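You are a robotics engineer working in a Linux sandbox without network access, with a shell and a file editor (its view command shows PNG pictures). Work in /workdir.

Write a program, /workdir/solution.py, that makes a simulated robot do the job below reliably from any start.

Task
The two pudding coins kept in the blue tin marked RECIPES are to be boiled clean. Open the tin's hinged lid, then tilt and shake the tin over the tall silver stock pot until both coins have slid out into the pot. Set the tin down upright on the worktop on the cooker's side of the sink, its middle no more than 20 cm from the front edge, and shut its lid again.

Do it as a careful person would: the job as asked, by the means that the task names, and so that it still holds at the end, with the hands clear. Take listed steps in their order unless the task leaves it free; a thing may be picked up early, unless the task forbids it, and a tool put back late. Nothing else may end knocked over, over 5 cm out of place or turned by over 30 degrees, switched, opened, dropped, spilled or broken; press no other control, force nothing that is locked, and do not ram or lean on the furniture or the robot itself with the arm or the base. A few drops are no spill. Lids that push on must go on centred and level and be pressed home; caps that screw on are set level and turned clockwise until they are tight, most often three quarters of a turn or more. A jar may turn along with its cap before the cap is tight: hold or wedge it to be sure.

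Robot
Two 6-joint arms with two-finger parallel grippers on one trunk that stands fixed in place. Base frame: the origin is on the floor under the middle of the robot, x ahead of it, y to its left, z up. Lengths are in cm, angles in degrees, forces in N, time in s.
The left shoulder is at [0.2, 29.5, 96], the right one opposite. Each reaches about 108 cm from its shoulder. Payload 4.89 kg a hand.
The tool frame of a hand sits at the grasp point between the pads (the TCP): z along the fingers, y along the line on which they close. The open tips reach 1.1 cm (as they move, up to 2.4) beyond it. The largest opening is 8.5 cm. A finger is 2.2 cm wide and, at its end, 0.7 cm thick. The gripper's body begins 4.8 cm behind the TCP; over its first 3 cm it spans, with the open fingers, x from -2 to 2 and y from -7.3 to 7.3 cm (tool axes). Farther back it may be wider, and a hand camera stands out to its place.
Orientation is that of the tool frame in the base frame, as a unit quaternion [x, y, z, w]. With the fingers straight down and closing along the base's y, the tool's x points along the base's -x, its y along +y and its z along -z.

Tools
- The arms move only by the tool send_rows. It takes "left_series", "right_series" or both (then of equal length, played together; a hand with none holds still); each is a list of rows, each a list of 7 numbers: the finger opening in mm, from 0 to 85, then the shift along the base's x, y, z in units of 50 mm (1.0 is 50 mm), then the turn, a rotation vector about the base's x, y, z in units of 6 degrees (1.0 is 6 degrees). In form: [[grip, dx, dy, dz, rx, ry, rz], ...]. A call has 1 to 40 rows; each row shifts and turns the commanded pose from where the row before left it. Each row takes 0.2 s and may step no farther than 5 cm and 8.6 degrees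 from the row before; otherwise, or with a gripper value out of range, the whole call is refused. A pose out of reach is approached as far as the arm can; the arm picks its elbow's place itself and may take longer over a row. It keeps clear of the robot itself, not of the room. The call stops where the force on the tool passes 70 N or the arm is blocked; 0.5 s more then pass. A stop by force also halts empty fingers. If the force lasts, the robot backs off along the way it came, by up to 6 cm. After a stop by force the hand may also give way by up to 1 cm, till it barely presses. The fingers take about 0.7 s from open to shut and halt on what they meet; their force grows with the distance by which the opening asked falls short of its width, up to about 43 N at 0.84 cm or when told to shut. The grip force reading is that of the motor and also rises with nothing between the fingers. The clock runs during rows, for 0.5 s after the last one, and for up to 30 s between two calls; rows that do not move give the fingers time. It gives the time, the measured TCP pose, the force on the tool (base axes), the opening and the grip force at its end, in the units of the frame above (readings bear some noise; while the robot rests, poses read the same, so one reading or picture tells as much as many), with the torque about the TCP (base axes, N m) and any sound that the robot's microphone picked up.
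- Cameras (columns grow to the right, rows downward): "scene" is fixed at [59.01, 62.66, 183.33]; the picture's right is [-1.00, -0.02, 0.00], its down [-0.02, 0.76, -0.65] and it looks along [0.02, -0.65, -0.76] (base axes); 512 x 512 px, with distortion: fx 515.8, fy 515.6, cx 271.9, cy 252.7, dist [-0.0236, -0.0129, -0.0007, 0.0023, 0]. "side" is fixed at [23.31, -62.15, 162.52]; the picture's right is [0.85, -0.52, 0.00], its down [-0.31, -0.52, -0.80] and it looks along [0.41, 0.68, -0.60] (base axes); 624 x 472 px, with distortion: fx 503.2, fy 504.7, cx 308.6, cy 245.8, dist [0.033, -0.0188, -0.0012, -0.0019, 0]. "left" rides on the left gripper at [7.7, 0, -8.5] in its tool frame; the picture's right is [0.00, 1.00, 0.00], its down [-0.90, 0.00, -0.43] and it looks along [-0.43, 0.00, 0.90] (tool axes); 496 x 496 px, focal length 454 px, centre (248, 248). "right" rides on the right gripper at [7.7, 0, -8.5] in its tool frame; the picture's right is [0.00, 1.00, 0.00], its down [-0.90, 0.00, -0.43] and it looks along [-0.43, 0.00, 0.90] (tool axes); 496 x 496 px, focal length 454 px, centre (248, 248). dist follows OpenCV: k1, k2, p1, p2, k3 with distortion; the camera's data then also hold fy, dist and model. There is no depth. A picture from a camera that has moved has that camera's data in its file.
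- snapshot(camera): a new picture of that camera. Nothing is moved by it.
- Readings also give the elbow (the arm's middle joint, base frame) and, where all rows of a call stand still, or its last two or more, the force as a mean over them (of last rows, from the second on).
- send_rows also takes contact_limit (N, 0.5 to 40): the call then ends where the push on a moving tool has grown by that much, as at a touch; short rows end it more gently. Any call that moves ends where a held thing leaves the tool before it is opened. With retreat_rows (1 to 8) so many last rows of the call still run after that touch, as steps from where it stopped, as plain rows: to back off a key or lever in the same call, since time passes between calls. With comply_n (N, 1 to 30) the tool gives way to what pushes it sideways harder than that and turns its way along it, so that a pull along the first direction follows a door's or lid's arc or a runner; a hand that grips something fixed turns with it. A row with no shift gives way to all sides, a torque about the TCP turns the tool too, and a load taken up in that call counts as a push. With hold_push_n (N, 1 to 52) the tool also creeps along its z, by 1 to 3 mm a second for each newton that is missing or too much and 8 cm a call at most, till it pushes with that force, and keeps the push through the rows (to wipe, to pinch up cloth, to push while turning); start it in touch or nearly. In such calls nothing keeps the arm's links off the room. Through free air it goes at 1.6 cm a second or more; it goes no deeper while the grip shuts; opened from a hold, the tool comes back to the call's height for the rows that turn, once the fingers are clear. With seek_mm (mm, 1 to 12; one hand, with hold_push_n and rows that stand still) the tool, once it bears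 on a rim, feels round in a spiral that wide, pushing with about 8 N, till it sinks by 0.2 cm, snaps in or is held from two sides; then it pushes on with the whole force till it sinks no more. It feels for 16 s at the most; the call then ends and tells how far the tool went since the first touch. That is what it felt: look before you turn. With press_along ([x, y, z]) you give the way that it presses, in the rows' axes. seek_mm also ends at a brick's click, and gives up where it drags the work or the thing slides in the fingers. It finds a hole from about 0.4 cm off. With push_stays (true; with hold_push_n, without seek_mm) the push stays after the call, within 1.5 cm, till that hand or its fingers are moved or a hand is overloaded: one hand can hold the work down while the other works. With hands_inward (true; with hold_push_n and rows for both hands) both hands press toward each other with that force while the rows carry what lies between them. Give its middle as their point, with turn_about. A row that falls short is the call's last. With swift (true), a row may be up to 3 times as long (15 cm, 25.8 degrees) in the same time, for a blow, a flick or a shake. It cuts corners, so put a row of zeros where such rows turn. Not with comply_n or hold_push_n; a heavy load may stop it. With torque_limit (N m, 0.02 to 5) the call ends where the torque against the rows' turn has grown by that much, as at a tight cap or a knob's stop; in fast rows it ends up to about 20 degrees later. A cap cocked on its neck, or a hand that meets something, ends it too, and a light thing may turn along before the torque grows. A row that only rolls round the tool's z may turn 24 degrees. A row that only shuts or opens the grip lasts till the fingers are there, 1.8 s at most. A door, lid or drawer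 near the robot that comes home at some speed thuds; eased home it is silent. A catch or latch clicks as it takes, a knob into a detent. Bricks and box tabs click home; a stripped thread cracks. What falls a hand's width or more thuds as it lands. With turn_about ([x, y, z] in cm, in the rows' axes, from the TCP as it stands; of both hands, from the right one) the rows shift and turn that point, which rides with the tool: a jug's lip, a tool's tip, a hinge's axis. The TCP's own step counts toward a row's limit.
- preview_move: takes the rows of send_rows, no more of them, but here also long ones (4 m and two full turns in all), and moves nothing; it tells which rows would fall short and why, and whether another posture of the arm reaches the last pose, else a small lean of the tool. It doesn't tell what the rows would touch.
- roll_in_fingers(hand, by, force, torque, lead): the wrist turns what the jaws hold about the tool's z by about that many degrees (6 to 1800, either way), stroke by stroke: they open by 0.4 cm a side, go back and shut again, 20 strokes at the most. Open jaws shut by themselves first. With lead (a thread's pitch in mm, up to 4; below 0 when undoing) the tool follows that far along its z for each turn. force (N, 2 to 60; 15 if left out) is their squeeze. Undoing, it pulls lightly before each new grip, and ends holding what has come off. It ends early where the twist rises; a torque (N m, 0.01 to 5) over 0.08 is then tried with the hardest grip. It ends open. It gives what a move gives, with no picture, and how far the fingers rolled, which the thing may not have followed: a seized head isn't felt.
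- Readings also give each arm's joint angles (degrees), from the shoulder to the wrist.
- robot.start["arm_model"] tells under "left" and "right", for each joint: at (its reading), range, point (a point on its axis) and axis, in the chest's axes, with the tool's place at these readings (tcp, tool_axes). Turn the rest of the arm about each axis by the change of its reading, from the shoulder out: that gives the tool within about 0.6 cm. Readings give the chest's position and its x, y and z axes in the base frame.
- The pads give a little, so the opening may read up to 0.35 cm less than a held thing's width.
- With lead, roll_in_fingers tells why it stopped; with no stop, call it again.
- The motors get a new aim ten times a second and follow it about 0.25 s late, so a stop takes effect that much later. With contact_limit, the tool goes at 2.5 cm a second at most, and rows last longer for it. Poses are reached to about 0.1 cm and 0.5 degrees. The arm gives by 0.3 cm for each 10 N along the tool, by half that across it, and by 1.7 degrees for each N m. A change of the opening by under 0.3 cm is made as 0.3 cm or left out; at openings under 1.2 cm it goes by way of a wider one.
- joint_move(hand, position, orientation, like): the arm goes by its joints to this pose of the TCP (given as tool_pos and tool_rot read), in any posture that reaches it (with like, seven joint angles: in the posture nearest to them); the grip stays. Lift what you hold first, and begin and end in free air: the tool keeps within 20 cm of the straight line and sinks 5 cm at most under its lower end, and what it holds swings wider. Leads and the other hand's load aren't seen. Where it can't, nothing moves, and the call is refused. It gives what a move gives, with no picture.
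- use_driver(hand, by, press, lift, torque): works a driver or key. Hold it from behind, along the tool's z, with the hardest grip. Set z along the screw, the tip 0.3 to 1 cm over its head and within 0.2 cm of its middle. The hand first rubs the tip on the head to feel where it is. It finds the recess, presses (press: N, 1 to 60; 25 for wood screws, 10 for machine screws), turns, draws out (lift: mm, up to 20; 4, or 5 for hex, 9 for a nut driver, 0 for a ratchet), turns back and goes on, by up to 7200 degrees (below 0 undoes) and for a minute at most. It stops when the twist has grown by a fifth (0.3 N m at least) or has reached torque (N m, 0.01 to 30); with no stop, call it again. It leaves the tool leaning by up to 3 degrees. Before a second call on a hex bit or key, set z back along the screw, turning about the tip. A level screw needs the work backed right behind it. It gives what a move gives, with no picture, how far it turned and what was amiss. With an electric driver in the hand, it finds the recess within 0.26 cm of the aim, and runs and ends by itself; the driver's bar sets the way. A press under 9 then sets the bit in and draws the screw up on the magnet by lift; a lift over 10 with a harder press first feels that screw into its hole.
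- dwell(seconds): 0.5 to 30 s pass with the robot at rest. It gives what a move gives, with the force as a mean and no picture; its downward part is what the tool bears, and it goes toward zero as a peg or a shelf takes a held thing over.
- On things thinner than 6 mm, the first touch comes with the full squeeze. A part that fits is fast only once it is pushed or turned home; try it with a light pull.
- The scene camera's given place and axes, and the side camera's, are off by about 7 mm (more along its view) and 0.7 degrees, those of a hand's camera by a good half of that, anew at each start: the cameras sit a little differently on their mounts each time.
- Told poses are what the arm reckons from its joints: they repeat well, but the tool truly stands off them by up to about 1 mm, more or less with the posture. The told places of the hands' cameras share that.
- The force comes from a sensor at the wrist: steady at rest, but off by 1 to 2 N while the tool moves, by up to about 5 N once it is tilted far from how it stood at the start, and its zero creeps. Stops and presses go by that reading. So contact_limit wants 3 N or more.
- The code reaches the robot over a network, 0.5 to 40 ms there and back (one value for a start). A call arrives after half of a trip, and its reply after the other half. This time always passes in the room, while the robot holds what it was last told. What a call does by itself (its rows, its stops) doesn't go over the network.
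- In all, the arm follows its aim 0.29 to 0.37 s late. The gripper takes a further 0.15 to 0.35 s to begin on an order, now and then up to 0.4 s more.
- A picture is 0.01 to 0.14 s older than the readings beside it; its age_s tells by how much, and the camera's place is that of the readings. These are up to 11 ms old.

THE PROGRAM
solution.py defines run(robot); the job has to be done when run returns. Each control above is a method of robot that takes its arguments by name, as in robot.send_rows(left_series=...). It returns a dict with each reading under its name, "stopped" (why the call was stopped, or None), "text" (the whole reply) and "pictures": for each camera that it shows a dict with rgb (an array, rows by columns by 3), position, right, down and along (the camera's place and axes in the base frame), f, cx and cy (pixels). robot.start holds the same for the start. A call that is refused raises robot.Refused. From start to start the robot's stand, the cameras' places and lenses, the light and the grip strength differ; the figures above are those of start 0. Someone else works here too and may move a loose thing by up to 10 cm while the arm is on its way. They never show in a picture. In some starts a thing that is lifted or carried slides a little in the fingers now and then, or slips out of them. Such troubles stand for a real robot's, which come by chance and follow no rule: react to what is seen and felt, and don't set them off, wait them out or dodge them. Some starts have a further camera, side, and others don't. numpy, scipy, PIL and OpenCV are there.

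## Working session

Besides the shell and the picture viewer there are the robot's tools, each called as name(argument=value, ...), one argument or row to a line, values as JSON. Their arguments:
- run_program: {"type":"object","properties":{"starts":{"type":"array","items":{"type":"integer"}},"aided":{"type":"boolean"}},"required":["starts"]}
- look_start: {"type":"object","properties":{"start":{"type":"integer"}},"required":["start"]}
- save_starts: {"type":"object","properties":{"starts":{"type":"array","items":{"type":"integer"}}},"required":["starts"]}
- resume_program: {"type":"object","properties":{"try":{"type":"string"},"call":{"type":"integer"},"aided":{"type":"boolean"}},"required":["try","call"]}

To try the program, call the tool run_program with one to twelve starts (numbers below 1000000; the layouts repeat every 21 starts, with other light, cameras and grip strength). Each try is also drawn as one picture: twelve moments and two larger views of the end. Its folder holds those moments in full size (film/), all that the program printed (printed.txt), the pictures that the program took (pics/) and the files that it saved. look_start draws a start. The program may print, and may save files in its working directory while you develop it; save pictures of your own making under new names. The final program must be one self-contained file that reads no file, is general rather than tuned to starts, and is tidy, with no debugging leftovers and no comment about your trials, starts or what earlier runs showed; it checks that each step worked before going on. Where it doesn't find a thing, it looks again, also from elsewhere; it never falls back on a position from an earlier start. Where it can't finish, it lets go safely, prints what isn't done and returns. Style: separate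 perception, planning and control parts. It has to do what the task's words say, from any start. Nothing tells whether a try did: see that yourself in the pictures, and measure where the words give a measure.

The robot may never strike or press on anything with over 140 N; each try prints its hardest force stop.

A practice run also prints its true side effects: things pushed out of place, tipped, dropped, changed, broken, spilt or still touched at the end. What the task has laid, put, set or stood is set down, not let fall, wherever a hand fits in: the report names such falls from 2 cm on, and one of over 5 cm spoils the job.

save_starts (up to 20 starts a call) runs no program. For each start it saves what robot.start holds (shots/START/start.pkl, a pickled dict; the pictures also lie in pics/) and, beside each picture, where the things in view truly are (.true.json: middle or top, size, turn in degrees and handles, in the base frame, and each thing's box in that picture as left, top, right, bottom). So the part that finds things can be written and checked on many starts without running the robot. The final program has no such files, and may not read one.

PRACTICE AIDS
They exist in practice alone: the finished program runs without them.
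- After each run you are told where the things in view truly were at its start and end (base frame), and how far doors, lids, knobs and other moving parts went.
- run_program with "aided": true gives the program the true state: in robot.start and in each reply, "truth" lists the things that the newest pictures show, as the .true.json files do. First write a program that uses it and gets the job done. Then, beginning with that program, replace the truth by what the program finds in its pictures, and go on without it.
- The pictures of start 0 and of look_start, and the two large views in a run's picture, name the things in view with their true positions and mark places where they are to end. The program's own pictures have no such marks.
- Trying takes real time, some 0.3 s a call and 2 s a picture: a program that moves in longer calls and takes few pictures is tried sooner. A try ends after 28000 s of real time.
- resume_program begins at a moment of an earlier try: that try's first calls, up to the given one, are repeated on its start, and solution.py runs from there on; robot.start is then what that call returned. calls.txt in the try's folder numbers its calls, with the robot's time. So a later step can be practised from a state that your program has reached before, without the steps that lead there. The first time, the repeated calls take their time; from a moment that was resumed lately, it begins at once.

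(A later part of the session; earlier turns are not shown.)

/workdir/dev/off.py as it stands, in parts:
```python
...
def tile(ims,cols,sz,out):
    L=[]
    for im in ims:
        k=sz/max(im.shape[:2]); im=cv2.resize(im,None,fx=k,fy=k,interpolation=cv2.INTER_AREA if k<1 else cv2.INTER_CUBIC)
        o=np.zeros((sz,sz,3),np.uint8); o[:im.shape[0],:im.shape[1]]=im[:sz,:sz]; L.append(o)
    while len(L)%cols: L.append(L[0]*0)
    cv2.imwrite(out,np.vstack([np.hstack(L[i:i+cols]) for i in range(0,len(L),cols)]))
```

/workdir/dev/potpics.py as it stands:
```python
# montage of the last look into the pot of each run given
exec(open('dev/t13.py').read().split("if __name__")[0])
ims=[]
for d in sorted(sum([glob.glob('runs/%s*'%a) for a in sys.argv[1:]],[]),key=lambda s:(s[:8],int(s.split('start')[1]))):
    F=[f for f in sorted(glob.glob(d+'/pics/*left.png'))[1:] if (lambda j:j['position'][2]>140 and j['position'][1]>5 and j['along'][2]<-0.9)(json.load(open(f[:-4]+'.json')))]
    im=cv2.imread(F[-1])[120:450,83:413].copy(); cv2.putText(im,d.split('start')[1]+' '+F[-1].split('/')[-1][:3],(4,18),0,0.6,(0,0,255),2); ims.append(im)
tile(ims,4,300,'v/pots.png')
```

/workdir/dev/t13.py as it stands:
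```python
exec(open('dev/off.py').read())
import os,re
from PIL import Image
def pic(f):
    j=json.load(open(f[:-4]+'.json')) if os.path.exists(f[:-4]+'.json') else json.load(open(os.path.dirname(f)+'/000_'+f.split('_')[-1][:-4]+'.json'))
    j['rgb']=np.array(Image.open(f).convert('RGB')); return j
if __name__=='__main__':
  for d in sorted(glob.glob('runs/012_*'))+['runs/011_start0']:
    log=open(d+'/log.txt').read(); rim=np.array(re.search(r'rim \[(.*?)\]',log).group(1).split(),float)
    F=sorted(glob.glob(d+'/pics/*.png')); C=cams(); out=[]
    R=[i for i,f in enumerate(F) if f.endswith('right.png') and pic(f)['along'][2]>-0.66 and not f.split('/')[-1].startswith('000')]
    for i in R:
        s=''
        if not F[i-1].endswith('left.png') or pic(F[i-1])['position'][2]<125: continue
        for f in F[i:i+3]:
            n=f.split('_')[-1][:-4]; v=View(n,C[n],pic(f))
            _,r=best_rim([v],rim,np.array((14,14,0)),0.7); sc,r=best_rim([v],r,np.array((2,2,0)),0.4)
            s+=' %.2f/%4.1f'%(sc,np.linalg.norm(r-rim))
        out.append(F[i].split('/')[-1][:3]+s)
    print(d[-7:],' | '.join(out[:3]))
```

run_program(
  starts=[112,113,114,115,116,117,118,119,120,121,122,123],
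)

```text
start 112: the program ran to its end; ended at 167 s after 126 calls; force stops 0; side effects: none; picture: runs/020_start112/film.png
truly, at the start (base frame, cm): recipes tin lid middle [50.8, -15.0, 97.8], turned to -0.0 degrees (shut 0.0, open 105.0); recipes tin middle [51.0, -15.0, 93.7], turned -90.0 degrees; stock pot middle [76.0, 17.8, 104.7], turned -46.0 degrees; sink bench top [51.0, -7.0, 90.0], turned -90.0 degrees
truly, at the end (base frame, cm): recipes tin lid middle [50.9, -15.2, 97.8], turned to -0.0 degrees (shut 0.0, open 105.0); recipes tin middle [51.1, -15.2, 93.7], turned -90.0 degrees; stock pot middle [76.0, 17.8, 104.7], turned -46.0 degrees; coin middle [75.6, 19.6, 93.6], turned 59.0 degrees; coin middle [86.4, 21.3, 93.6], turned -53.0 degrees; sink bench top [51.0, -7.0, 90.0], turned -90.0 degrees; steel pan middle [74.5, -11.3, 95.6], turned -90.0 degrees; dinner plate middle [74.3, -11.6, 91.2], turned -90.0 degrees; spoon middle [67.8, -30.0, 90.4], turned -28.0 degrees
truly, parts that move: recipes tin lid turns from 0 (shut) to 105 (open) degrees: -0 at the start, -0 to 105 on the way, -0 at the end; back right ring dial turns from 0 (shut) to 210 (open) degrees: 0 at the start, 0 to 0 on the way, 0 at the end
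Done.

start 113: the program ran to its end; ended at 168 s after 127 calls; force stops 0; side effects: none; picture: runs/020_start113/film.png
truly, at the start (base frame, cm): recipes tin lid middle [55.8, -15.0, 97.8], turned to -0.0 degrees (shut 0.0, open 105.0); recipes tin middle [56.0, -15.0, 93.7], turned -90.0 degrees; stock pot middle [81.0, 17.8, 104.7], turned -46.0 degrees; sink bench top [56.0, -7.0, 90.0], turned -90.0 degrees
truly, at the end (base frame, cm): recipes tin lid middle [55.5, -15.0, 97.8], turned to -0.0 degrees (shut 0.0, open 105.0); recipes tin middle [55.7, -15.0, 93.7], turned -90.0 degrees; stock pot middle [81.0, 17.8, 104.7], turned -46.0 degrees; sink bench top [56.0, -7.0, 90.0], turned -90.0 degrees; steel pan middle [79.5, -11.3, 95.6], turned -90.0 degrees; dinner plate middle [79.3, -11.6, 91.2], turned -90.0 degrees; spoon middle [72.8, -30.0, 90.4], turned -28.0 degrees
truly, parts that move: recipes tin lid turns from 0 (shut) to 105 (open) degrees: -0 at the start, -0 to 105 on the way, -0 at the end; back right ring dial turns from 0 (shut) to 210 (open) degrees: 0 at the start, 0 to 0 on the way, 0 at the end
Done.

start 114: the program ran to its end; ended at 167 s after 127 calls; force stops 0; side effects: none; picture: runs/020_start114/film.png
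truly, at the start (base frame, cm): recipes tin lid middle [60.8, -15.0, 97.8], turned to -0.0 degrees (shut 0.0, open 105.0); recipes tin middle [61.0, -15.0, 93.7], turned -90.0 degrees; stock pot middle [86.0, 17.8, 104.7], turned -46.0 degrees; sink bench top [61.0, -7.0, 90.0], turned -90.0 degrees
truly, at the end (base frame, cm): recipes tin lid middle [60.8, -14.9, 97.8], turned to -0.0 degrees (shut 0.0, open 105.0); recipes tin middle [61.0, -14.9, 93.7], turned -90.0 degrees; stock pot middle [86.0, 17.8, 104.7], turned -46.0 degrees; coin middle [82.8, 10.4, 93.6], turned -118.0 degrees; sink bench top [61.0, -7.0, 90.0], turned -90.0 degrees; steel pan middle [84.5, -11.3, 95.6], turned -90.0 degrees; dinner plate middle [84.3, -11.6, 91.2], turned -90.0 degrees; spoon middle [77.8, -30.0, 90.4], turned -28.0 degrees
truly, parts that move: recipes tin lid turns from 0 (shut) to 105 (open) degrees: -0 at the start, -0 to 105 on the way, -0 at the end; back right ring dial turns from 0 (shut) to 210 (open) degrees: 0 at the start, 0 to 0 on the way, 0 at the end
Done.

start 115: the program ran to its end; ended at 166 s after 127 calls; force stops 0; side effects: none; picture: runs/020_start115/film.png
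truly, at the start (base frame, cm): recipes tin lid middle [50.8, -15.0, 97.8], turned to -0.0 degrees (shut 0.0, open 105.0); recipes tin middle [51.0, -15.0, 93.7], turned -90.0 degrees; stock pot middle [76.0, 17.8, 104.7], turned -46.0 degrees; sink bench top [51.0, -7.0, 90.0], turned -90.0 degrees
truly, at the end (base frame, cm): recipes tin lid middle [50.7, -14.8, 97.8], turned to -0.0 degrees (shut 0.0, open 105.0); recipes tin middle [50.9, -14.8, 93.7], turned -90.0 degrees; stock pot middle [76.0, 17.8, 104.7], turned -46.0 degrees; coin middle [72.9, 7.1, 93.6], turned 154.0 degrees; sink bench top [51.0, -7.0, 90.0], turned -90.0 degrees; steel pan middle [74.5, -11.3, 95.6], turned -90.0 degrees; dinner plate middle [74.3, -11.6, 91.2], turned -90.0 degrees; spoon middle [67.8, -30.0, 90.4], turned -28.0 degrees
truly, parts that move: recipes tin lid turns from 0 (shut) to 105 (open) degrees: -0 at the start, -0 to 105 on the way, -0 at the end; back right ring dial turns from 0 (shut) to 210 (open) degrees: 0 at the start, 0 to 0 on the way, 0 at the end
Done.

start 116: the program ran to its end; ended at 168 s after 127 calls; force stops 0; side effects: none; picture: runs/020_start116/film.png
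truly, at the start (base frame, cm): recipes tin lid middle [55.8, -15.0, 97.8], turned to -0.0 degrees (shut 0.0, open 105.0); recipes tin middle [56.0, -15.0, 93.7], turned -90.0 degrees; stock pot middle [81.0, 17.8, 104.7], turned -46.0 degrees; sink bench top [56.0, -7.0, 90.0], turned -90.0 degrees
truly, at the end (base frame, cm): recipes tin lid middle [55.9, -15.1, 97.8], turned to -0.0 degrees (shut 0.0, open 105.0); recipes tin middle [56.1, -15.1, 93.7], turned -90.0 degrees; stock pot middle [81.0, 17.8, 104.7], turned -46.0 degrees; coin middle [79.2, 25.2, 93.6], turned 44.0 degrees; sink bench top [56.0, -7.0, 90.0], turned -90.0 degrees; steel pan middle [79.5, -11.3, 95.6], turned -90.0 degrees; dinner plate middle [79.3, -11.6, 91.2], turned -90.0 degrees; spoon middle [72.8, -30.0, 90.4], turned -28.0 degrees
truly, parts that move: recipes tin lid turns from 0 (shut) to 105 (open) degrees: -0 at the start, -0 to 105 on the way, -0 at the end; back right ring dial turns from 0 (shut) to 210 (open) degrees: 0 at the start, 0 to 0 on the way, 0 at the end
Done.

start 117: the program ran to its end; ended at 167 s after 126 calls; force stops 0; side effects: none; picture: runs/020_start117/film.png
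truly, at the start (base frame, cm): recipes tin lid middle [60.8, -15.0, 97.8], turned to -0.0 degrees (shut 0.0, open 105.0); recipes tin middle [61.0, -15.0, 93.7], turned -90.0 degrees; stock pot middle [86.0, 17.8, 104.7], turned -46.0 degrees; sink bench top [61.0, -7.0, 90.0], turned -90.0 degrees
truly, at the end (base frame, cm): recipes tin lid middle [60.8, -14.9, 97.8], turned to -0.0 degrees (shut 0.0, open 105.0); recipes tin middle [61.0, -14.9, 93.7], turned -90.0 degrees; stock pot middle [86.0, 17.8, 104.7], turned -46.0 degrees; sink bench top [61.0, -7.0, 90.0], turned -90.0 degrees; steel pan middle [84.5, -11.3, 95.6], turned -90.0 degrees; dinner plate middle [84.3, -11.6, 91.2], turned -90.0 degrees; spoon middle [77.8, -30.0, 90.4], turned -28.0 degrees
truly, parts that move: recipes tin lid turns from 0 (shut) to 105 (open) degrees: -0 at the start, -0 to 105 on the way, -0 at the end; back right ring dial turns from 0 (shut) to 210 (open) degrees: 0 at the start, 0 to 0 on the way, 0 at the end
Done.

start 118: the program ran to its end; ended at 167 s after 127 calls; force stops 0; side effects: none; picture: runs/020_start118/film.png
truly, at the start (base frame, cm): recipes tin lid middle [50.8, -15.0, 97.8], turned to -0.0 degrees (shut 0.0, open 105.0); recipes tin middle [51.0, -15.0, 93.7], turned -90.0 degrees; stock pot middle [76.0, 17.8, 104.7], turned -46.0 degrees; sink bench top [51.0, -7.0, 90.0], turned -90.0 degrees
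truly, at the end (base frame, cm): recipes tin lid middle [50.5, -14.9, 97.8], turned to -0.0 degrees (shut 0.0, open 105.0); recipes tin middle [50.7, -14.9, 93.7], turned -90.0 degrees; stock pot middle [76.0, 17.8, 104.7], turned -46.0 degrees; coin middle [68.8, 18.9, 93.6], turned -75.0 degrees; coin middle [79.0, 22.5, 93.6], turned -142.0 degrees; sink bench top [51.0, -7.0, 90.0], turned -90.0 degrees; steel pan middle [74.5, -11.3, 95.6], turned -90.0 degrees; dinner plate middle [74.3, -11.6, 91.2], turned -90.0 degrees; spoon middle [67.8, -30.0, 90.4], turned -28.0 degrees
truly, parts that move: recipes tin lid turns from 0 (shut) to 105 (open) degrees: -0 at the start, -0 to 105 on the way, -0 at the end; back right ring dial turns from 0 (shut) to 210 (open) degrees: 0 at the start, 0 to 0 on the way, 0 at the end
Done.

start 119: the program ran to its end; ended at 168 s after 125 calls; force stops 0; side effects: none; picture: runs/020_start119/film.png
truly, at the start (base frame, cm): recipes tin lid middle [55.8, -15.0, 97.8], turned to -0.0 degrees (shut 0.0, open 105.0); recipes tin middle [56.0, -15.0, 93.7], turned -90.0 degrees; stock pot middle [81.0, 17.8, 104.7], turned -46.0 degrees; sink bench top [56.0, -7.0, 90.0], turned -90.0 degrees
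truly, at the end (base frame, cm): recipes tin lid middle [56.0, -15.0, 97.8], turned to -0.0 degrees (shut 0.0, open 105.0); recipes tin middle [56.2, -15.0, 93.7], turned -90.0 degrees; stock pot middle [81.0, 17.8, 104.7], turned -46.0 degrees; sink bench top [56.0, -7.0, 90.0], turned -90.0 degrees; steel pan middle [79.5, -11.3, 95.6], turned -90.0 degrees; dinner plate middle [79.3, -11.6, 91.2], turned -90.0 degrees; spoon middle [72.8, -30.0, 90.4], turned -28.0 degrees
truly, parts that move: recipes tin lid turns from 0 (shut) to 105 (open) degrees: -0 at the start, -0 to 105 on the way, -0 at the end; back right ring dial turns from 0 (shut) to 210 (open) degrees: 0 at the start, 0 to 0 on the way, 0 at the end
Done.

start 120: the program ran to its end; ended at 203 s after 157 calls; force stops 0; side effects: none; picture: runs/020_start120/film.png
truly, at the start (base frame, cm): recipes tin lid middle [60.8, -15.0, 97.8], turned to -0.0 degrees (shut 0.0, open 105.0); recipes tin middle [61.0, -15.0, 93.7], turned -90.0 degrees; stock pot middle [86.0, 17.8, 104.7], turned -46.0 degrees; sink bench top [61.0, -7.0, 90.0], turned -90.0 degrees
truly, at the end (base frame, cm): recipes tin lid middle [61.0, -14.9, 97.8], turned to -0.0 degrees (shut 0.0, open 105.0); recipes tin middle [61.2, -14.9, 93.7], turned -89.0 degrees; stock pot middle [86.0, 17.8, 104.7], turned -46.0 degrees; steel pan middle [84.5, -11.3, 95.6], turned -90.0 degrees; dinner plate middle [84.3, -11.6, 91.2], turned -90.0 degrees; spoon middle [77.8, -30.0, 90.4], turned -28.0 degrees
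truly, parts that move: recipes tin lid turns from 0 (shut) to 105 (open) degrees: -0 at the start, -0 to 105 on the way, -0 at the end; back right ring dial turns from 0 (shut) to 210 (open) degrees: 0 at the start, 0 to 0 on the way, 0 at the end
Setback: the tin does not sit well in the fingers.
Done.

start 121: the program ran to its end; ended at 171 s after 126 calls; force stops 0; side effects: none; picture: runs/020_start121/film.png
truly, at the start (base frame, cm): recipes tin lid middle [50.8, -15.0, 97.8], turned to -0.0 degrees (shut 0.0, open 105.0); recipes tin middle [51.0, -15.0, 93.7], turned -90.0 degrees; stock pot middle [76.0, 17.8, 104.7], turned -46.0 degrees; sink bench top [51.0, -7.0, 90.0], turned -90.0 degrees
truly, at the end (base frame, cm): recipes tin lid middle [50.8, -15.0, 97.8], turned to -0.0 degrees (shut 0.0, open 105.0); recipes tin middle [51.0, -15.0, 93.7], turned -90.0 degrees; stock pot middle [76.0, 17.8, 104.7], turned -46.0 degrees; sink bench top [51.0, -7.0, 90.0], turned -90.0 degrees; steel pan middle [74.5, -11.3, 95.6], turned -90.0 degrees; dinner plate middle [74.3, -11.6, 91.2], turned -90.0 degrees; spoon middle [67.8, -30.0, 90.4], turned -28.0 degrees
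truly, parts that move: recipes tin lid turns from 0 (shut) to 105 (open) degrees: -0 at the start, -0 to 105 on the way, -0 at the end; back right ring dial turns from 0 (shut) to 210 (open) degrees: 0 at the start, 0 to 0 on the way, 0 at the end
Done.

start 122: the program ran to its end; ended at 167 s after 127 calls; force stops 0; side effects: none; picture: runs/020_start122/film.png
truly, at the start (base frame, cm): recipes tin lid middle [55.8, -15.0, 97.8], turned to -0.0 degrees (shut 0.0, open 105.0); recipes tin middle [56.0, -15.0, 93.7], turned -90.0 degrees; stock pot middle [81.0, 17.8, 104.7], turned -46.0 degrees; sink bench top [56.0, -7.0, 90.0], turned -90.0 degrees
truly, at the end (base frame, cm): recipes tin lid middle [56.1, -15.0, 97.8], turned to -0.0 degrees (shut 0.0, open 105.0); recipes tin middle [56.3, -15.0, 93.7], turned -90.0 degrees; stock pot middle [81.0, 17.8, 104.7], turned -46.0 degrees; sink bench top [56.0, -7.0, 90.0], turned -90.0 degrees; steel pan middle [79.5, -11.3, 95.6], turned -90.0 degrees; dinner plate middle [79.3, -11.6, 91.2], turned -90.0 degrees; spoon middle [72.8, -30.0, 90.4], turned -28.0 degrees
truly, parts that move: recipes tin lid turns from 0 (shut) to 105 (open) degrees: -0 at the start, -0 to 105 on the way, -0 at the end; back right ring dial turns from 0 (shut) to 210 (open) degrees: 0 at the start, 0 to 0 on the way, 0 at the end
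Done.

start 123: the program ran to its end; ended at 166 s after 126 calls; force stops 0; side effects: none; picture: runs/020_start123/film.png
truly, at the start (base frame, cm): recipes tin lid middle [50.8, -15.0, 97.8], turned to -0.0 degrees (shut 0.0, open 105.0); recipes tin middle [51.0, -15.0, 93.7], turned -90.0 degrees; stock pot middle [76.0, 17.8, 104.7], turned -46.0 degrees; sink bench top [51.0, -7.0, 90.0], turned -90.0 degrees
truly, at the end (base frame, cm): recipes tin lid middle [50.8, -15.1, 97.8], turned to -0.0 degrees (shut 0.0, open 105.0); recipes tin middle [51.1, -15.1, 93.7], turned -90.0 degrees; stock pot middle [76.0, 17.8, 104.7], turned -46.0 degrees; steel pan middle [74.5, -11.3, 95.6], turned -90.0 degrees; dinner plate middle [74.3, -11.6, 91.2], turned -90.0 degrees; spoon middle [67.8, -30.0, 90.4], turned -28.0 degrees
truly, parts that move: recipes tin lid turns from 0 (shut) to 105 (open) degrees: -0 at the start, -0 to 105 on the way, -0 at the end; back right ring dial turns from 0 (shut) to 210 (open) degrees: 0 at the start, 0 to 0 on the way, 0 at the end
Done.
```

```bash
cd /workdir && python dev/potpics.py 020; python - <<'EOF'
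import glob,cv2,numpy as np
exec(open('dev/off.py').read())
ims=[]
for d in sorted(glob.glob('runs/020_*')):
    f=sorted(glob.glob(d+'/pics/*left.png'))[-1]; im=cv2.imread(f); cv2.putText(im,d[-3:],(4,28),0,0.9,(0,0,255),2); ims.append(im)
tile(ims,4,300,'v/ends.png')
EOF
```

```text
(no output)
```

View /workdir/v/pots.png

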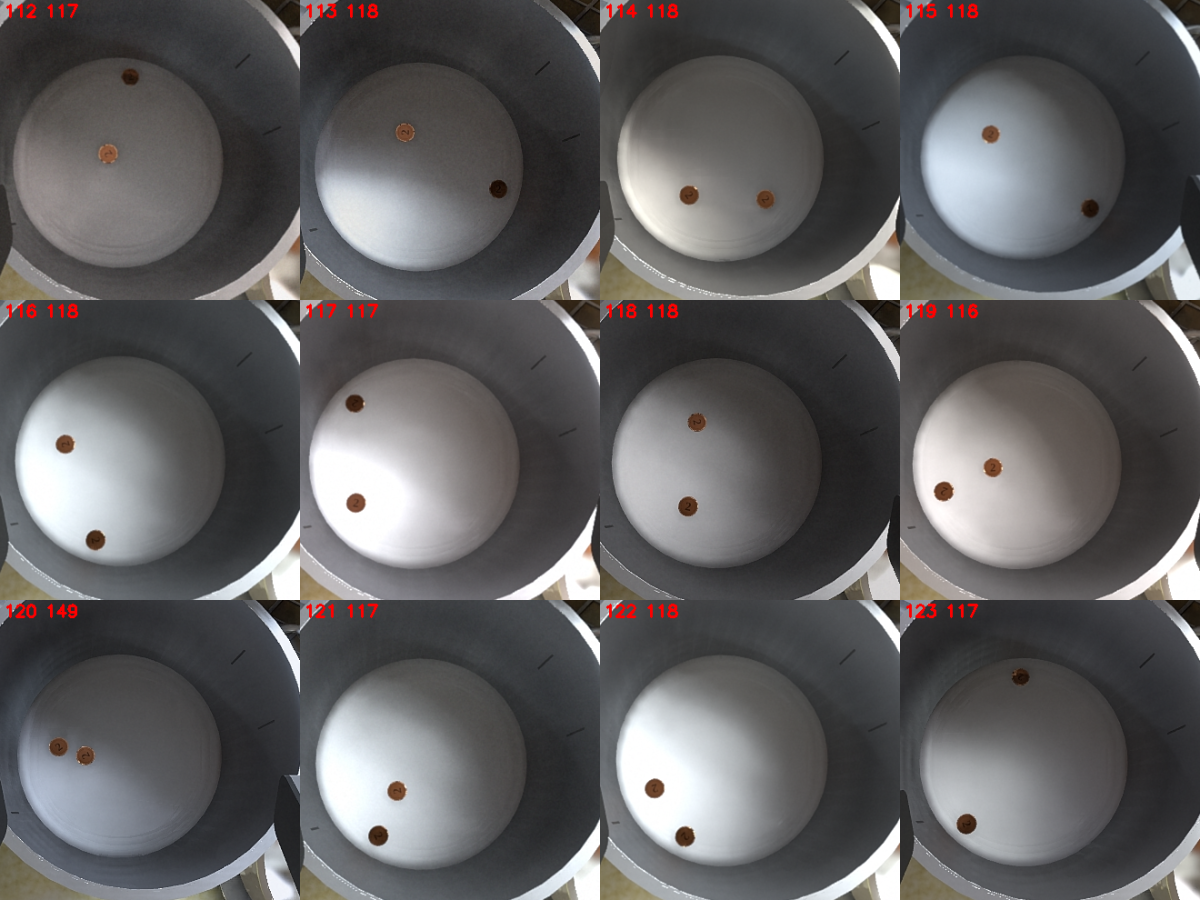

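View /workdir/v/ends.png

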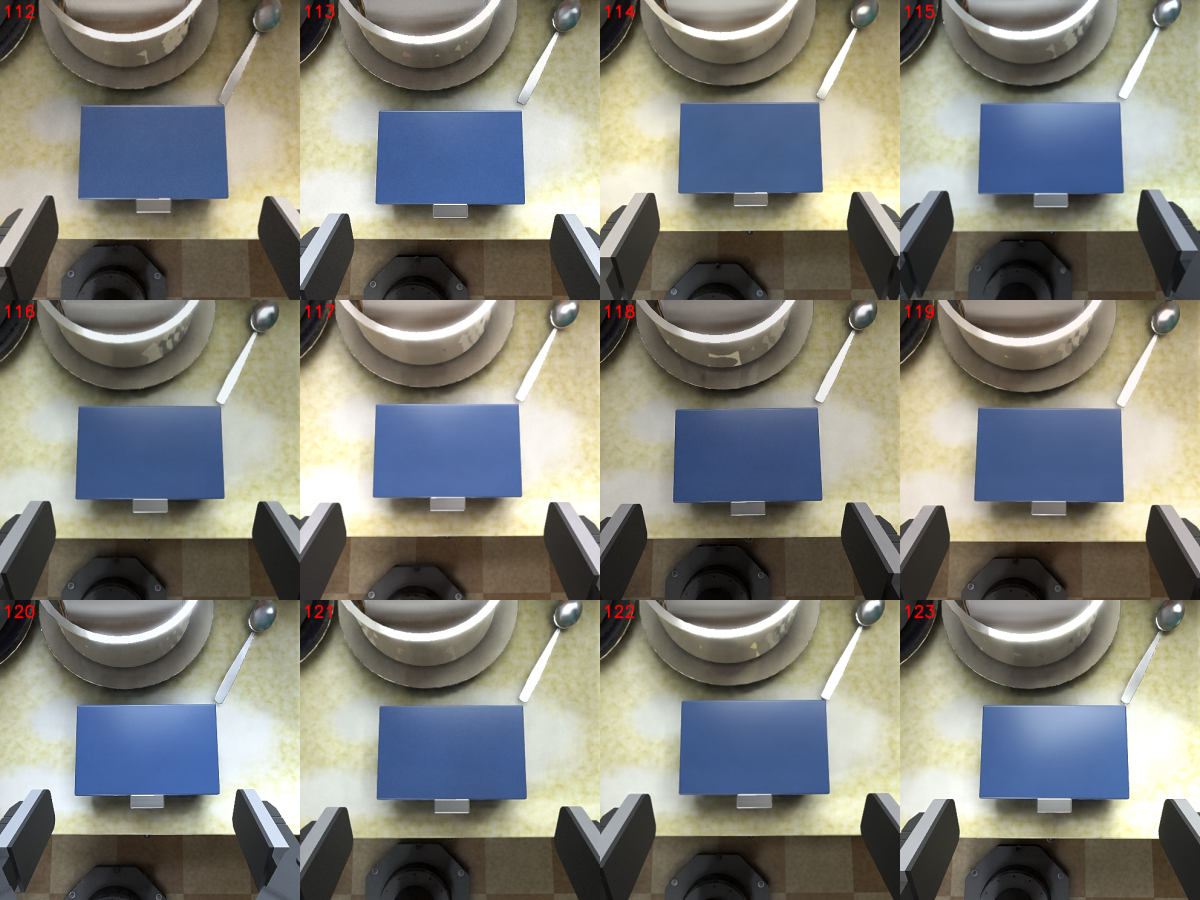

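View /workdir/runs/020_start120/film.png

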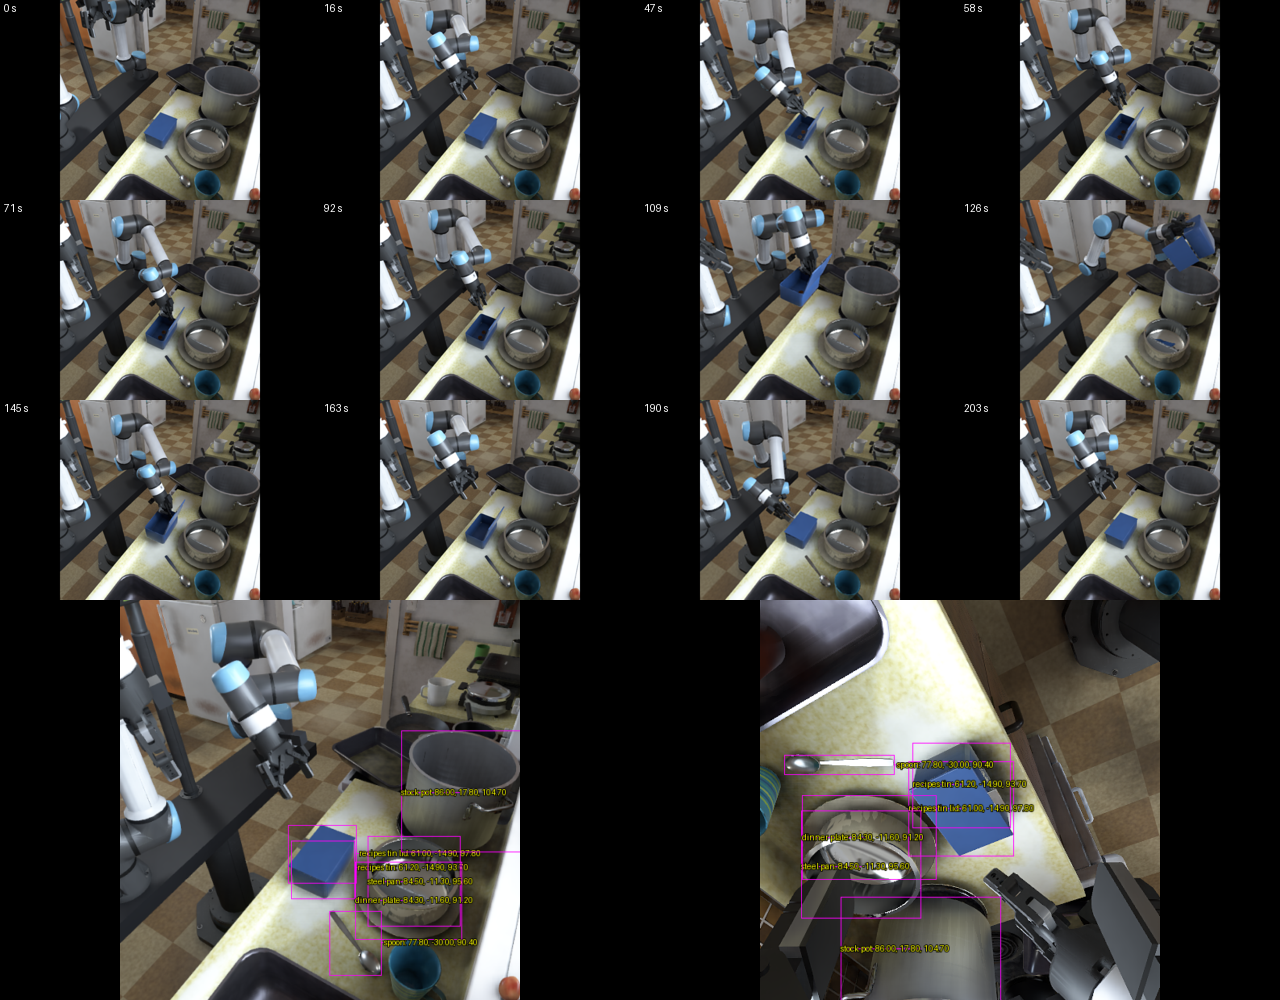

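run_program(
  starts=[2001,3417,5230,7784,10452,23318,45007,68122,90311,123456,345679,876541],
)

```text
start 2001: the program ran to its end; ended at 166 s after 127 calls; force stops 0; side effects: none; picture: runs/021_start2001/film.png
truly, at the start (base frame, cm): recipes tin lid middle [60.8, -15.0, 97.8], turned to -0.0 degrees (shut 0.0, open 105.0); recipes tin middle [61.0, -15.0, 93.7], turned -90.0 degrees; stock pot middle [86.0, 17.8, 104.7], turned -46.0 degrees; sink bench top [61.0, -7.0, 90.0], turned -90.0 degrees
truly, at the end (base frame, cm): recipes tin lid middle [60.7, -15.0, 97.8], turned to -0.0 degrees (shut 0.0, open 105.0); recipes tin middle [61.0, -15.0, 93.7], turned -90.0 degrees; stock pot middle [86.0, 17.8, 104.7], turned -46.0 degrees; coin middle [78.0, 10.4, 93.6], turned 167.0 degrees; coin middle [81.0, 8.4, 93.6], turned 8.0 degrees; sink bench top [61.0, -7.0, 90.0], turned -90.0 degrees; steel pan middle [84.5, -11.3, 95.6], turned -90.0 degrees; dinner plate middle [84.3, -11.6, 91.2], turned -90.0 degrees; spoon middle [77.8, -30.0, 90.4], turned -28.0 degrees
truly, parts that move: recipes tin lid turns from 0 (shut) to 105 (open) degrees: -0 at the start, -0 to 105 on the way, -0 at the end; back right ring dial turns from 0 (shut) to 210 (open) degrees: 0 at the start, 0 to 0 on the way, 0 at the end
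Done.

start 3417: the program ran to its end; ended at 164 s after 125 calls; force stops 0; side effects: none; picture: runs/021_start3417/film.png
truly, at the start (base frame, cm): recipes tin lid middle [60.8, -15.0, 97.8], turned to -0.0 degrees (shut 0.0, open 105.0); recipes tin middle [61.0, -15.0, 93.7], turned -90.0 degrees; stock pot middle [86.0, 17.8, 104.7], turned -46.0 degrees; sink bench top [61.0, -7.0, 90.0], turned -90.0 degrees
truly, at the end (base frame, cm): recipes tin lid middle [60.6, -15.0, 97.8], turned to -0.0 degrees (shut 0.0, open 105.0); recipes tin middle [60.8, -15.0, 93.7], turned -91.0 degrees; stock pot middle [86.0, 17.8, 104.7], turned -46.0 degrees; sink bench top [61.0, -7.0, 90.0], turned -90.0 degrees; steel pan middle [84.5, -11.3, 95.6], turned -90.0 degrees; dinner plate middle [84.3, -11.6, 91.2], turned -90.0 degrees; spoon middle [77.8, -30.0, 90.4], turned -28.0 degrees
truly, parts that move: recipes tin lid turns from 0 (shut) to 105 (open) degrees: -0 at the start, -0 to 105 on the way, -0 at the end; back right ring dial turns from 0 (shut) to 210 (open) degrees: 0 at the start, 0 to 0 on the way, 0 at the end
Done.

start 5230: the program ran to its end; ended at 172 s after 128 calls; force stops 0; side effects: none; picture: runs/021_start5230/film.png
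truly, at the start (base frame, cm): recipes tin lid middle [50.8, -15.0, 97.8], turned to -0.0 degrees (shut 0.0, open 105.0); recipes tin middle [51.0, -15.0, 93.7], turned -90.0 degrees; stock pot middle [76.0, 17.8, 104.7], turned -46.0 degrees; sink bench top [51.0, -7.0, 90.0], turned -90.0 degrees
truly, at the end (base frame, cm): recipes tin lid middle [50.6, -14.9, 97.8], turned to -0.0 degrees (shut 0.0, open 105.0); recipes tin middle [50.8, -14.9, 93.7], turned -90.0 degrees; stock pot middle [76.0, 17.8, 104.7], turned -46.0 degrees; sink bench top [51.0, -7.0, 90.0], turned -90.0 degrees; steel pan middle [74.5, -11.3, 95.6], turned -90.0 degrees; dinner plate middle [74.3, -11.6, 91.2], turned -90.0 degrees; spoon middle [67.8, -30.0, 90.4], turned -28.0 degrees
truly, parts that move: recipes tin lid turns from 0 (shut) to 105 (open) degrees: -0 at the start, -0 to 105 on the way, -0 at the end; back right ring dial turns from 0 (shut) to 210 (open) degrees: 0 at the start, 0 to 0 on the way, 0 at the end
Done.

start 7784: the program ran to its end; ended at 165 s after 127 calls; force stops 0; side effects: none; picture: runs/021_start7784/film.png
truly, at the start (base frame, cm): recipes tin lid middle [55.8, -15.0, 97.8], turned to -0.0 degrees (shut 0.0, open 105.0); recipes tin middle [56.0, -15.0, 93.7], turned -90.0 degrees; stock pot middle [81.0, 17.8, 104.7], turned -46.0 degrees; sink bench top [56.0, -7.0, 90.0], turned -90.0 degrees
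truly, at the end (base frame, cm): recipes tin lid middle [55.7, -14.8, 97.8], turned to -0.0 degrees (shut 0.0, open 105.0); recipes tin middle [55.9, -14.8, 93.7], turned -90.0 degrees; stock pot middle [81.0, 17.8, 104.7], turned -46.0 degrees; coin middle [73.3, 13.6, 93.6], turned -44.0 degrees; sink bench top [56.0, -7.0, 90.0], turned -90.0 degrees; steel pan middle [79.5, -11.3, 95.6], turned -90.0 degrees; dinner plate middle [79.3, -11.6, 91.2], turned -90.0 degrees; spoon middle [72.8, -30.0, 90.4], turned -28.0 degrees
truly, parts that move: recipes tin lid turns from 0 (shut) to 105 (open) degrees: -0 at the start, -0 to 105 on the way, -0 at the end; back right ring dial turns from 0 (shut) to 210 (open) degrees: 0 at the start, 0 to 0 on the way, 0 at the end
Done.

start 10452: the program ran to its end; ended at 169 s after 127 calls; force stops 0; side effects: none; picture: runs/021_start10452/film.png
truly, at the start (base frame, cm): recipes tin lid middle [60.8, -15.0, 97.8], turned to -0.0 degrees (shut 0.0, open 105.0); recipes tin middle [61.0, -15.0, 93.7], turned -90.0 degrees; stock pot middle [86.0, 17.8, 104.7], turned -46.0 degrees; sink bench top [61.0, -7.0, 90.0], turned -90.0 degrees
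truly, at the end (base frame, cm): recipes tin lid middle [60.8, -14.9, 97.8], turned to -0.0 degrees (shut 0.0, open 105.0); recipes tin middle [61.0, -14.9, 93.7], turned -90.0 degrees; stock pot middle [86.0, 17.8, 104.7], turned -46.0 degrees; coin middle [94.3, 12.7, 93.6], turned 28.0 degrees; sink bench top [61.0, -7.0, 90.0], turned -90.0 degrees; steel pan middle [84.5, -11.3, 95.6], turned -90.0 degrees; dinner plate middle [84.3, -11.6, 91.2], turned -90.0 degrees; spoon middle [77.8, -30.0, 90.4], turned -28.0 degrees
truly, parts that move: recipes tin lid turns from 0 (shut) to 105 (open) degrees: -0 at the start, -0 to 105 on the way, -0 at the end; back right ring dial turns from 0 (shut) to 210 (open) degrees: 0 at the start, 0 to 0 on the way, 0 at the end
Done.

start 23318: the program ran to its end; ended at 172 s after 129 calls; force stops 0; side effects: none; picture: runs/021_start23318/film.png
truly, at the start (base frame, cm): recipes tin lid middle [55.8, -15.0, 97.8], turned to -0.0 degrees (shut 0.0, open 105.0); recipes tin middle [56.0, -15.0, 93.7], turned -90.0 degrees; stock pot middle [81.0, 17.8, 104.7], turned -46.0 degrees; sink bench top [56.0, -7.0, 90.0], turned -90.0 degrees
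truly, at the end (base frame, cm): recipes tin lid middle [55.8, -14.8, 97.8], turned to -0.0 degrees (shut 0.0, open 105.0); recipes tin middle [56.0, -14.8, 93.7], turned -90.0 degrees; stock pot middle [81.0, 17.8, 104.7], turned -46.0 degrees; sink bench top [56.0, -7.0, 90.0], turned -90.0 degrees; steel pan middle [79.5, -11.3, 95.6], turned -90.0 degrees; dinner plate middle [79.3, -11.6, 91.2], turned -90.0 degrees; spoon middle [72.8, -30.0, 90.4], turned -28.0 degrees
truly, parts that move: recipes tin lid turns from 0 (shut) to 105 (open) degrees: -0 at the start, -0 to 105 on the way, -0 at the end; back right ring dial turns from 0 (shut) to 210 (open) degrees: 0 at the start, 0 to 0 on the way, 0 at the end
Done.

start 45007: the program ran to its end; ended at 168 s after 127 calls; force stops 0; side effects: none; picture: runs/021_start45007/film.png
truly, at the start (base frame, cm): recipes tin lid middle [50.8, -15.0, 97.8], turned to -0.0 degrees (shut 0.0, open 105.0); recipes tin middle [51.0, -15.0, 93.7], turned -90.0 degrees; stock pot middle [76.0, 17.8, 104.7], turned -46.0 degrees; sink bench top [51.0, -7.0, 90.0], turned -90.0 degrees
truly, at the end (base frame, cm): recipes tin lid middle [50.7, -14.9, 97.8], turned to -0.0 degrees (shut 0.0, open 105.0); recipes tin middle [50.9, -14.9, 93.7], turned -90.0 degrees; stock pot middle [76.0, 17.8, 104.7], turned -46.0 degrees; sink bench top [51.0, -7.0, 90.0], turned -90.0 degrees; steel pan middle [74.5, -11.3, 95.6], turned -90.0 degrees; dinner plate middle [74.3, -11.6, 91.2], turned -90.0 degrees; spoon middle [67.8, -30.0, 90.4], turned -28.0 degrees
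truly, parts that move: recipes tin lid turns from 0 (shut) to 105 (open) degrees: -0 at the start, -0 to 105 on the way, -0 at the end; back right ring dial turns from 0 (shut) to 210 (open) degrees: 0 at the start, 0 to 0 on the way, 0 at the end
Done.

start 68122: the program ran to its end; ended at 173 s after 133 calls; force stops 0; side effects: none; picture: runs/021_start68122/film.png
truly, at the start (base frame, cm): recipes tin lid middle [55.8, -15.0, 97.8], turned to -0.0 degrees (shut 0.0, open 105.0); recipes tin middle [56.0, -15.0, 93.7], turned -90.0 degrees; stock pot middle [81.0, 17.8, 104.7], turned -46.0 degrees; sink bench top [56.0, -7.0, 90.0], turned -90.0 degrees
truly, at the end (base frame, cm): recipes tin lid middle [57.8, -24.5, 97.8], turned to -0.0 degrees (shut 0.0, open 105.0); recipes tin middle [58.0, -24.5, 93.7], turned -99.0 degrees; stock pot middle [81.0, 17.8, 104.7], turned -46.0 degrees; coin middle [82.8, 13.2, 93.6], turned 67.0 degrees; sink bench top [56.0, -7.0, 90.0], turned -90.0 degrees; spoon middle [72.8, -30.0, 90.4], turned -28.0 degrees; steel pan middle [79.5, -11.3, 95.6], turned -90.0 degrees; dinner plate middle [79.3, -11.6, 91.2], turned -90.0 degrees; mug middle [89.1, -34.1, 95.3], turned -18.0 degrees
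truly, parts that move: recipes tin lid turns from 0 (shut) to 105 (open) degrees: -0 at the start, -0 to 105 on the way, -0 at the end; back right ring dial turns from 0 (shut) to 210 (open) degrees: 0 at the start, 0 to 0 on the way, 0 at the end
Done.

start 90311: the program ran to its end; ended at 167 s after 127 calls; force stops 0; side effects: none; picture: runs/021_start90311/film.png
truly, at the start (base frame, cm): recipes tin lid middle [55.8, -15.0, 97.8], turned to -0.0 degrees (shut 0.0, open 105.0); recipes tin middle [56.0, -15.0, 93.7], turned -90.0 degrees; stock pot middle [81.0, 17.8, 104.7], turned -46.0 degrees; sink bench top [56.0, -7.0, 90.0], turned -90.0 degrees
truly, at the end (base frame, cm): recipes tin lid middle [55.7, -15.0, 97.8], turned to -0.0 degrees (shut 0.0, open 105.0); recipes tin middle [55.9, -15.0, 93.7], turned -90.0 degrees; stock pot middle [81.0, 17.8, 104.7], turned -46.0 degrees; sink bench top [56.0, -7.0, 90.0], turned -90.0 degrees; steel pan middle [79.5, -11.3, 95.6], turned -90.0 degrees; dinner plate middle [79.3, -11.6, 91.2], turned -90.0 degrees; spoon middle [72.8, -30.0, 90.4], turned -28.0 degrees
truly, parts that move: recipes tin lid turns from 0 (shut) to 105 (open) degrees: -0 at the start, -0 to 105 on the way, -0 at the end; back right ring dial turns from 0 (shut) to 210 (open) degrees: 0 at the start, 0 to 0 on the way, 0 at the end
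Done.

start 123456: the program ran to its end; ended at 170 s after 127 calls; force stops 0; side effects: none; picture: runs/021_start123456/film.png
truly, at the start (base frame, cm): recipes tin lid middle [50.8, -15.0, 97.8], turned to -0.0 degrees (shut 0.0, open 105.0); recipes tin middle [51.0, -15.0, 93.7], turned -90.0 degrees; stock pot middle [76.0, 17.8, 104.7], turned -46.0 degrees; sink bench top [51.0, -7.0, 90.0], turned -90.0 degrees
truly, at the end (base frame, cm): recipes tin lid middle [50.7, -14.7, 97.8], turned to -0.0 degrees (shut 0.0, open 105.0); recipes tin middle [51.0, -14.7, 93.7], turned -90.0 degrees; stock pot middle [76.0, 17.8, 104.7], turned -46.0 degrees; coin middle [72.7, 13.7, 93.6], turned -80.0 degrees; sink bench top [51.0, -7.0, 90.0], turned -90.0 degrees; steel pan middle [74.5, -11.3, 95.6], turned -90.0 degrees; dinner plate middle [74.3, -11.6, 91.2], turned -90.0 degrees; spoon middle [67.8, -30.0, 90.4], turned -28.0 degrees
truly, parts that move: recipes tin lid turns from 0 (shut) to 105 (open) degrees: -0 at the start, -0 to 105 on the way, -0 at the end; back right ring dial turns from 0 (shut) to 210 (open) degrees: 0 at the start, 0 to 0 on the way, 0 at the end
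Done.

start 345679: the program ran to its end; ended at 165 s after 127 calls; force stops 0; side effects: none; picture: runs/021_start345679/film.png
truly, at the start (base frame, cm): recipes tin lid middle [55.8, -15.0, 97.8], turned to -0.0 degrees (shut 0.0, open 105.0); recipes tin middle [56.0, -15.0, 93.7], turned -90.0 degrees; stock pot middle [81.0, 17.8, 104.7], turned -46.0 degrees; sink bench top [56.0, -7.0, 90.0], turned -90.0 degrees
truly, at the end (base frame, cm): recipes tin lid middle [55.9, -14.9, 97.8], turned to -0.0 degrees (shut 0.0, open 105.0); recipes tin middle [56.1, -14.9, 93.7], turned -90.0 degrees; stock pot middle [81.0, 17.8, 104.7], turned -46.0 degrees; coin middle [73.1, 19.2, 93.6], turned 52.0 degrees; coin middle [82.9, 25.8, 93.6], turned 155.0 degrees; sink bench top [56.0, -7.0, 90.0], turned -90.0 degrees; steel pan middle [79.5, -11.3, 95.6], turned -90.0 degrees; dinner plate middle [79.3, -11.6, 91.2], turned -90.0 degrees; spoon middle [72.8, -30.0, 90.4], turned -28.0 degrees
truly, parts that move: recipes tin lid turns from 0 (shut) to 105 (open) degrees: -0 at the start, -0 to 105 on the way, -0 at the end; back right ring dial turns from 0 (shut) to 210 (open) degrees: 0 at the start, 0 to 0 on the way, 0 at the end
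Done.

start 876541: the program ran to its end; ended at 167 s after 126 calls; force stops 0; side effects: none; picture: runs/021_start876541/film.png
truly, at the start (base frame, cm): recipes tin lid middle [50.8, -15.0, 97.8], turned to -0.0 degrees (shut 0.0, open 105.0); recipes tin middle [51.0, -15.0, 93.7], turned -90.0 degrees; stock pot middle [76.0, 17.8, 104.7], turned -46.0 degrees; sink bench top [51.0, -7.0, 90.0], turned -90.0 degrees
truly, at the end (base frame, cm): recipes tin lid middle [50.7, -15.0, 97.8], turned to -0.0 degrees (shut 0.0, open 105.0); recipes tin middle [50.9, -15.1, 93.7], turned -90.0 degrees; stock pot middle [76.0, 17.8, 104.7], turned -46.0 degrees; coin middle [67.9, 18.5, 93.6], turned -48.0 degrees; sink bench top [51.0, -7.0, 90.0], turned -90.0 degrees; steel pan middle [74.5, -11.3, 95.6], turned -90.0 degrees; dinner plate middle [74.3, -11.6, 91.2], turned -90.0 degrees; spoon middle [67.8, -30.0, 90.4], turned -28.0 degrees
truly, parts that move: recipes tin lid turns from 0 (shut) to 105 (open) degrees: -0 at the start, -0 to 105 on the way, -0 at the end; back right ring dial turns from 0 (shut) to 210 (open) degrees: 0 at the start, 0 to 0 on the way, 0 at the end
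Done.
```

```bash
cd /workdir && python dev/potpics.py 021
```

```text
(no output)
```

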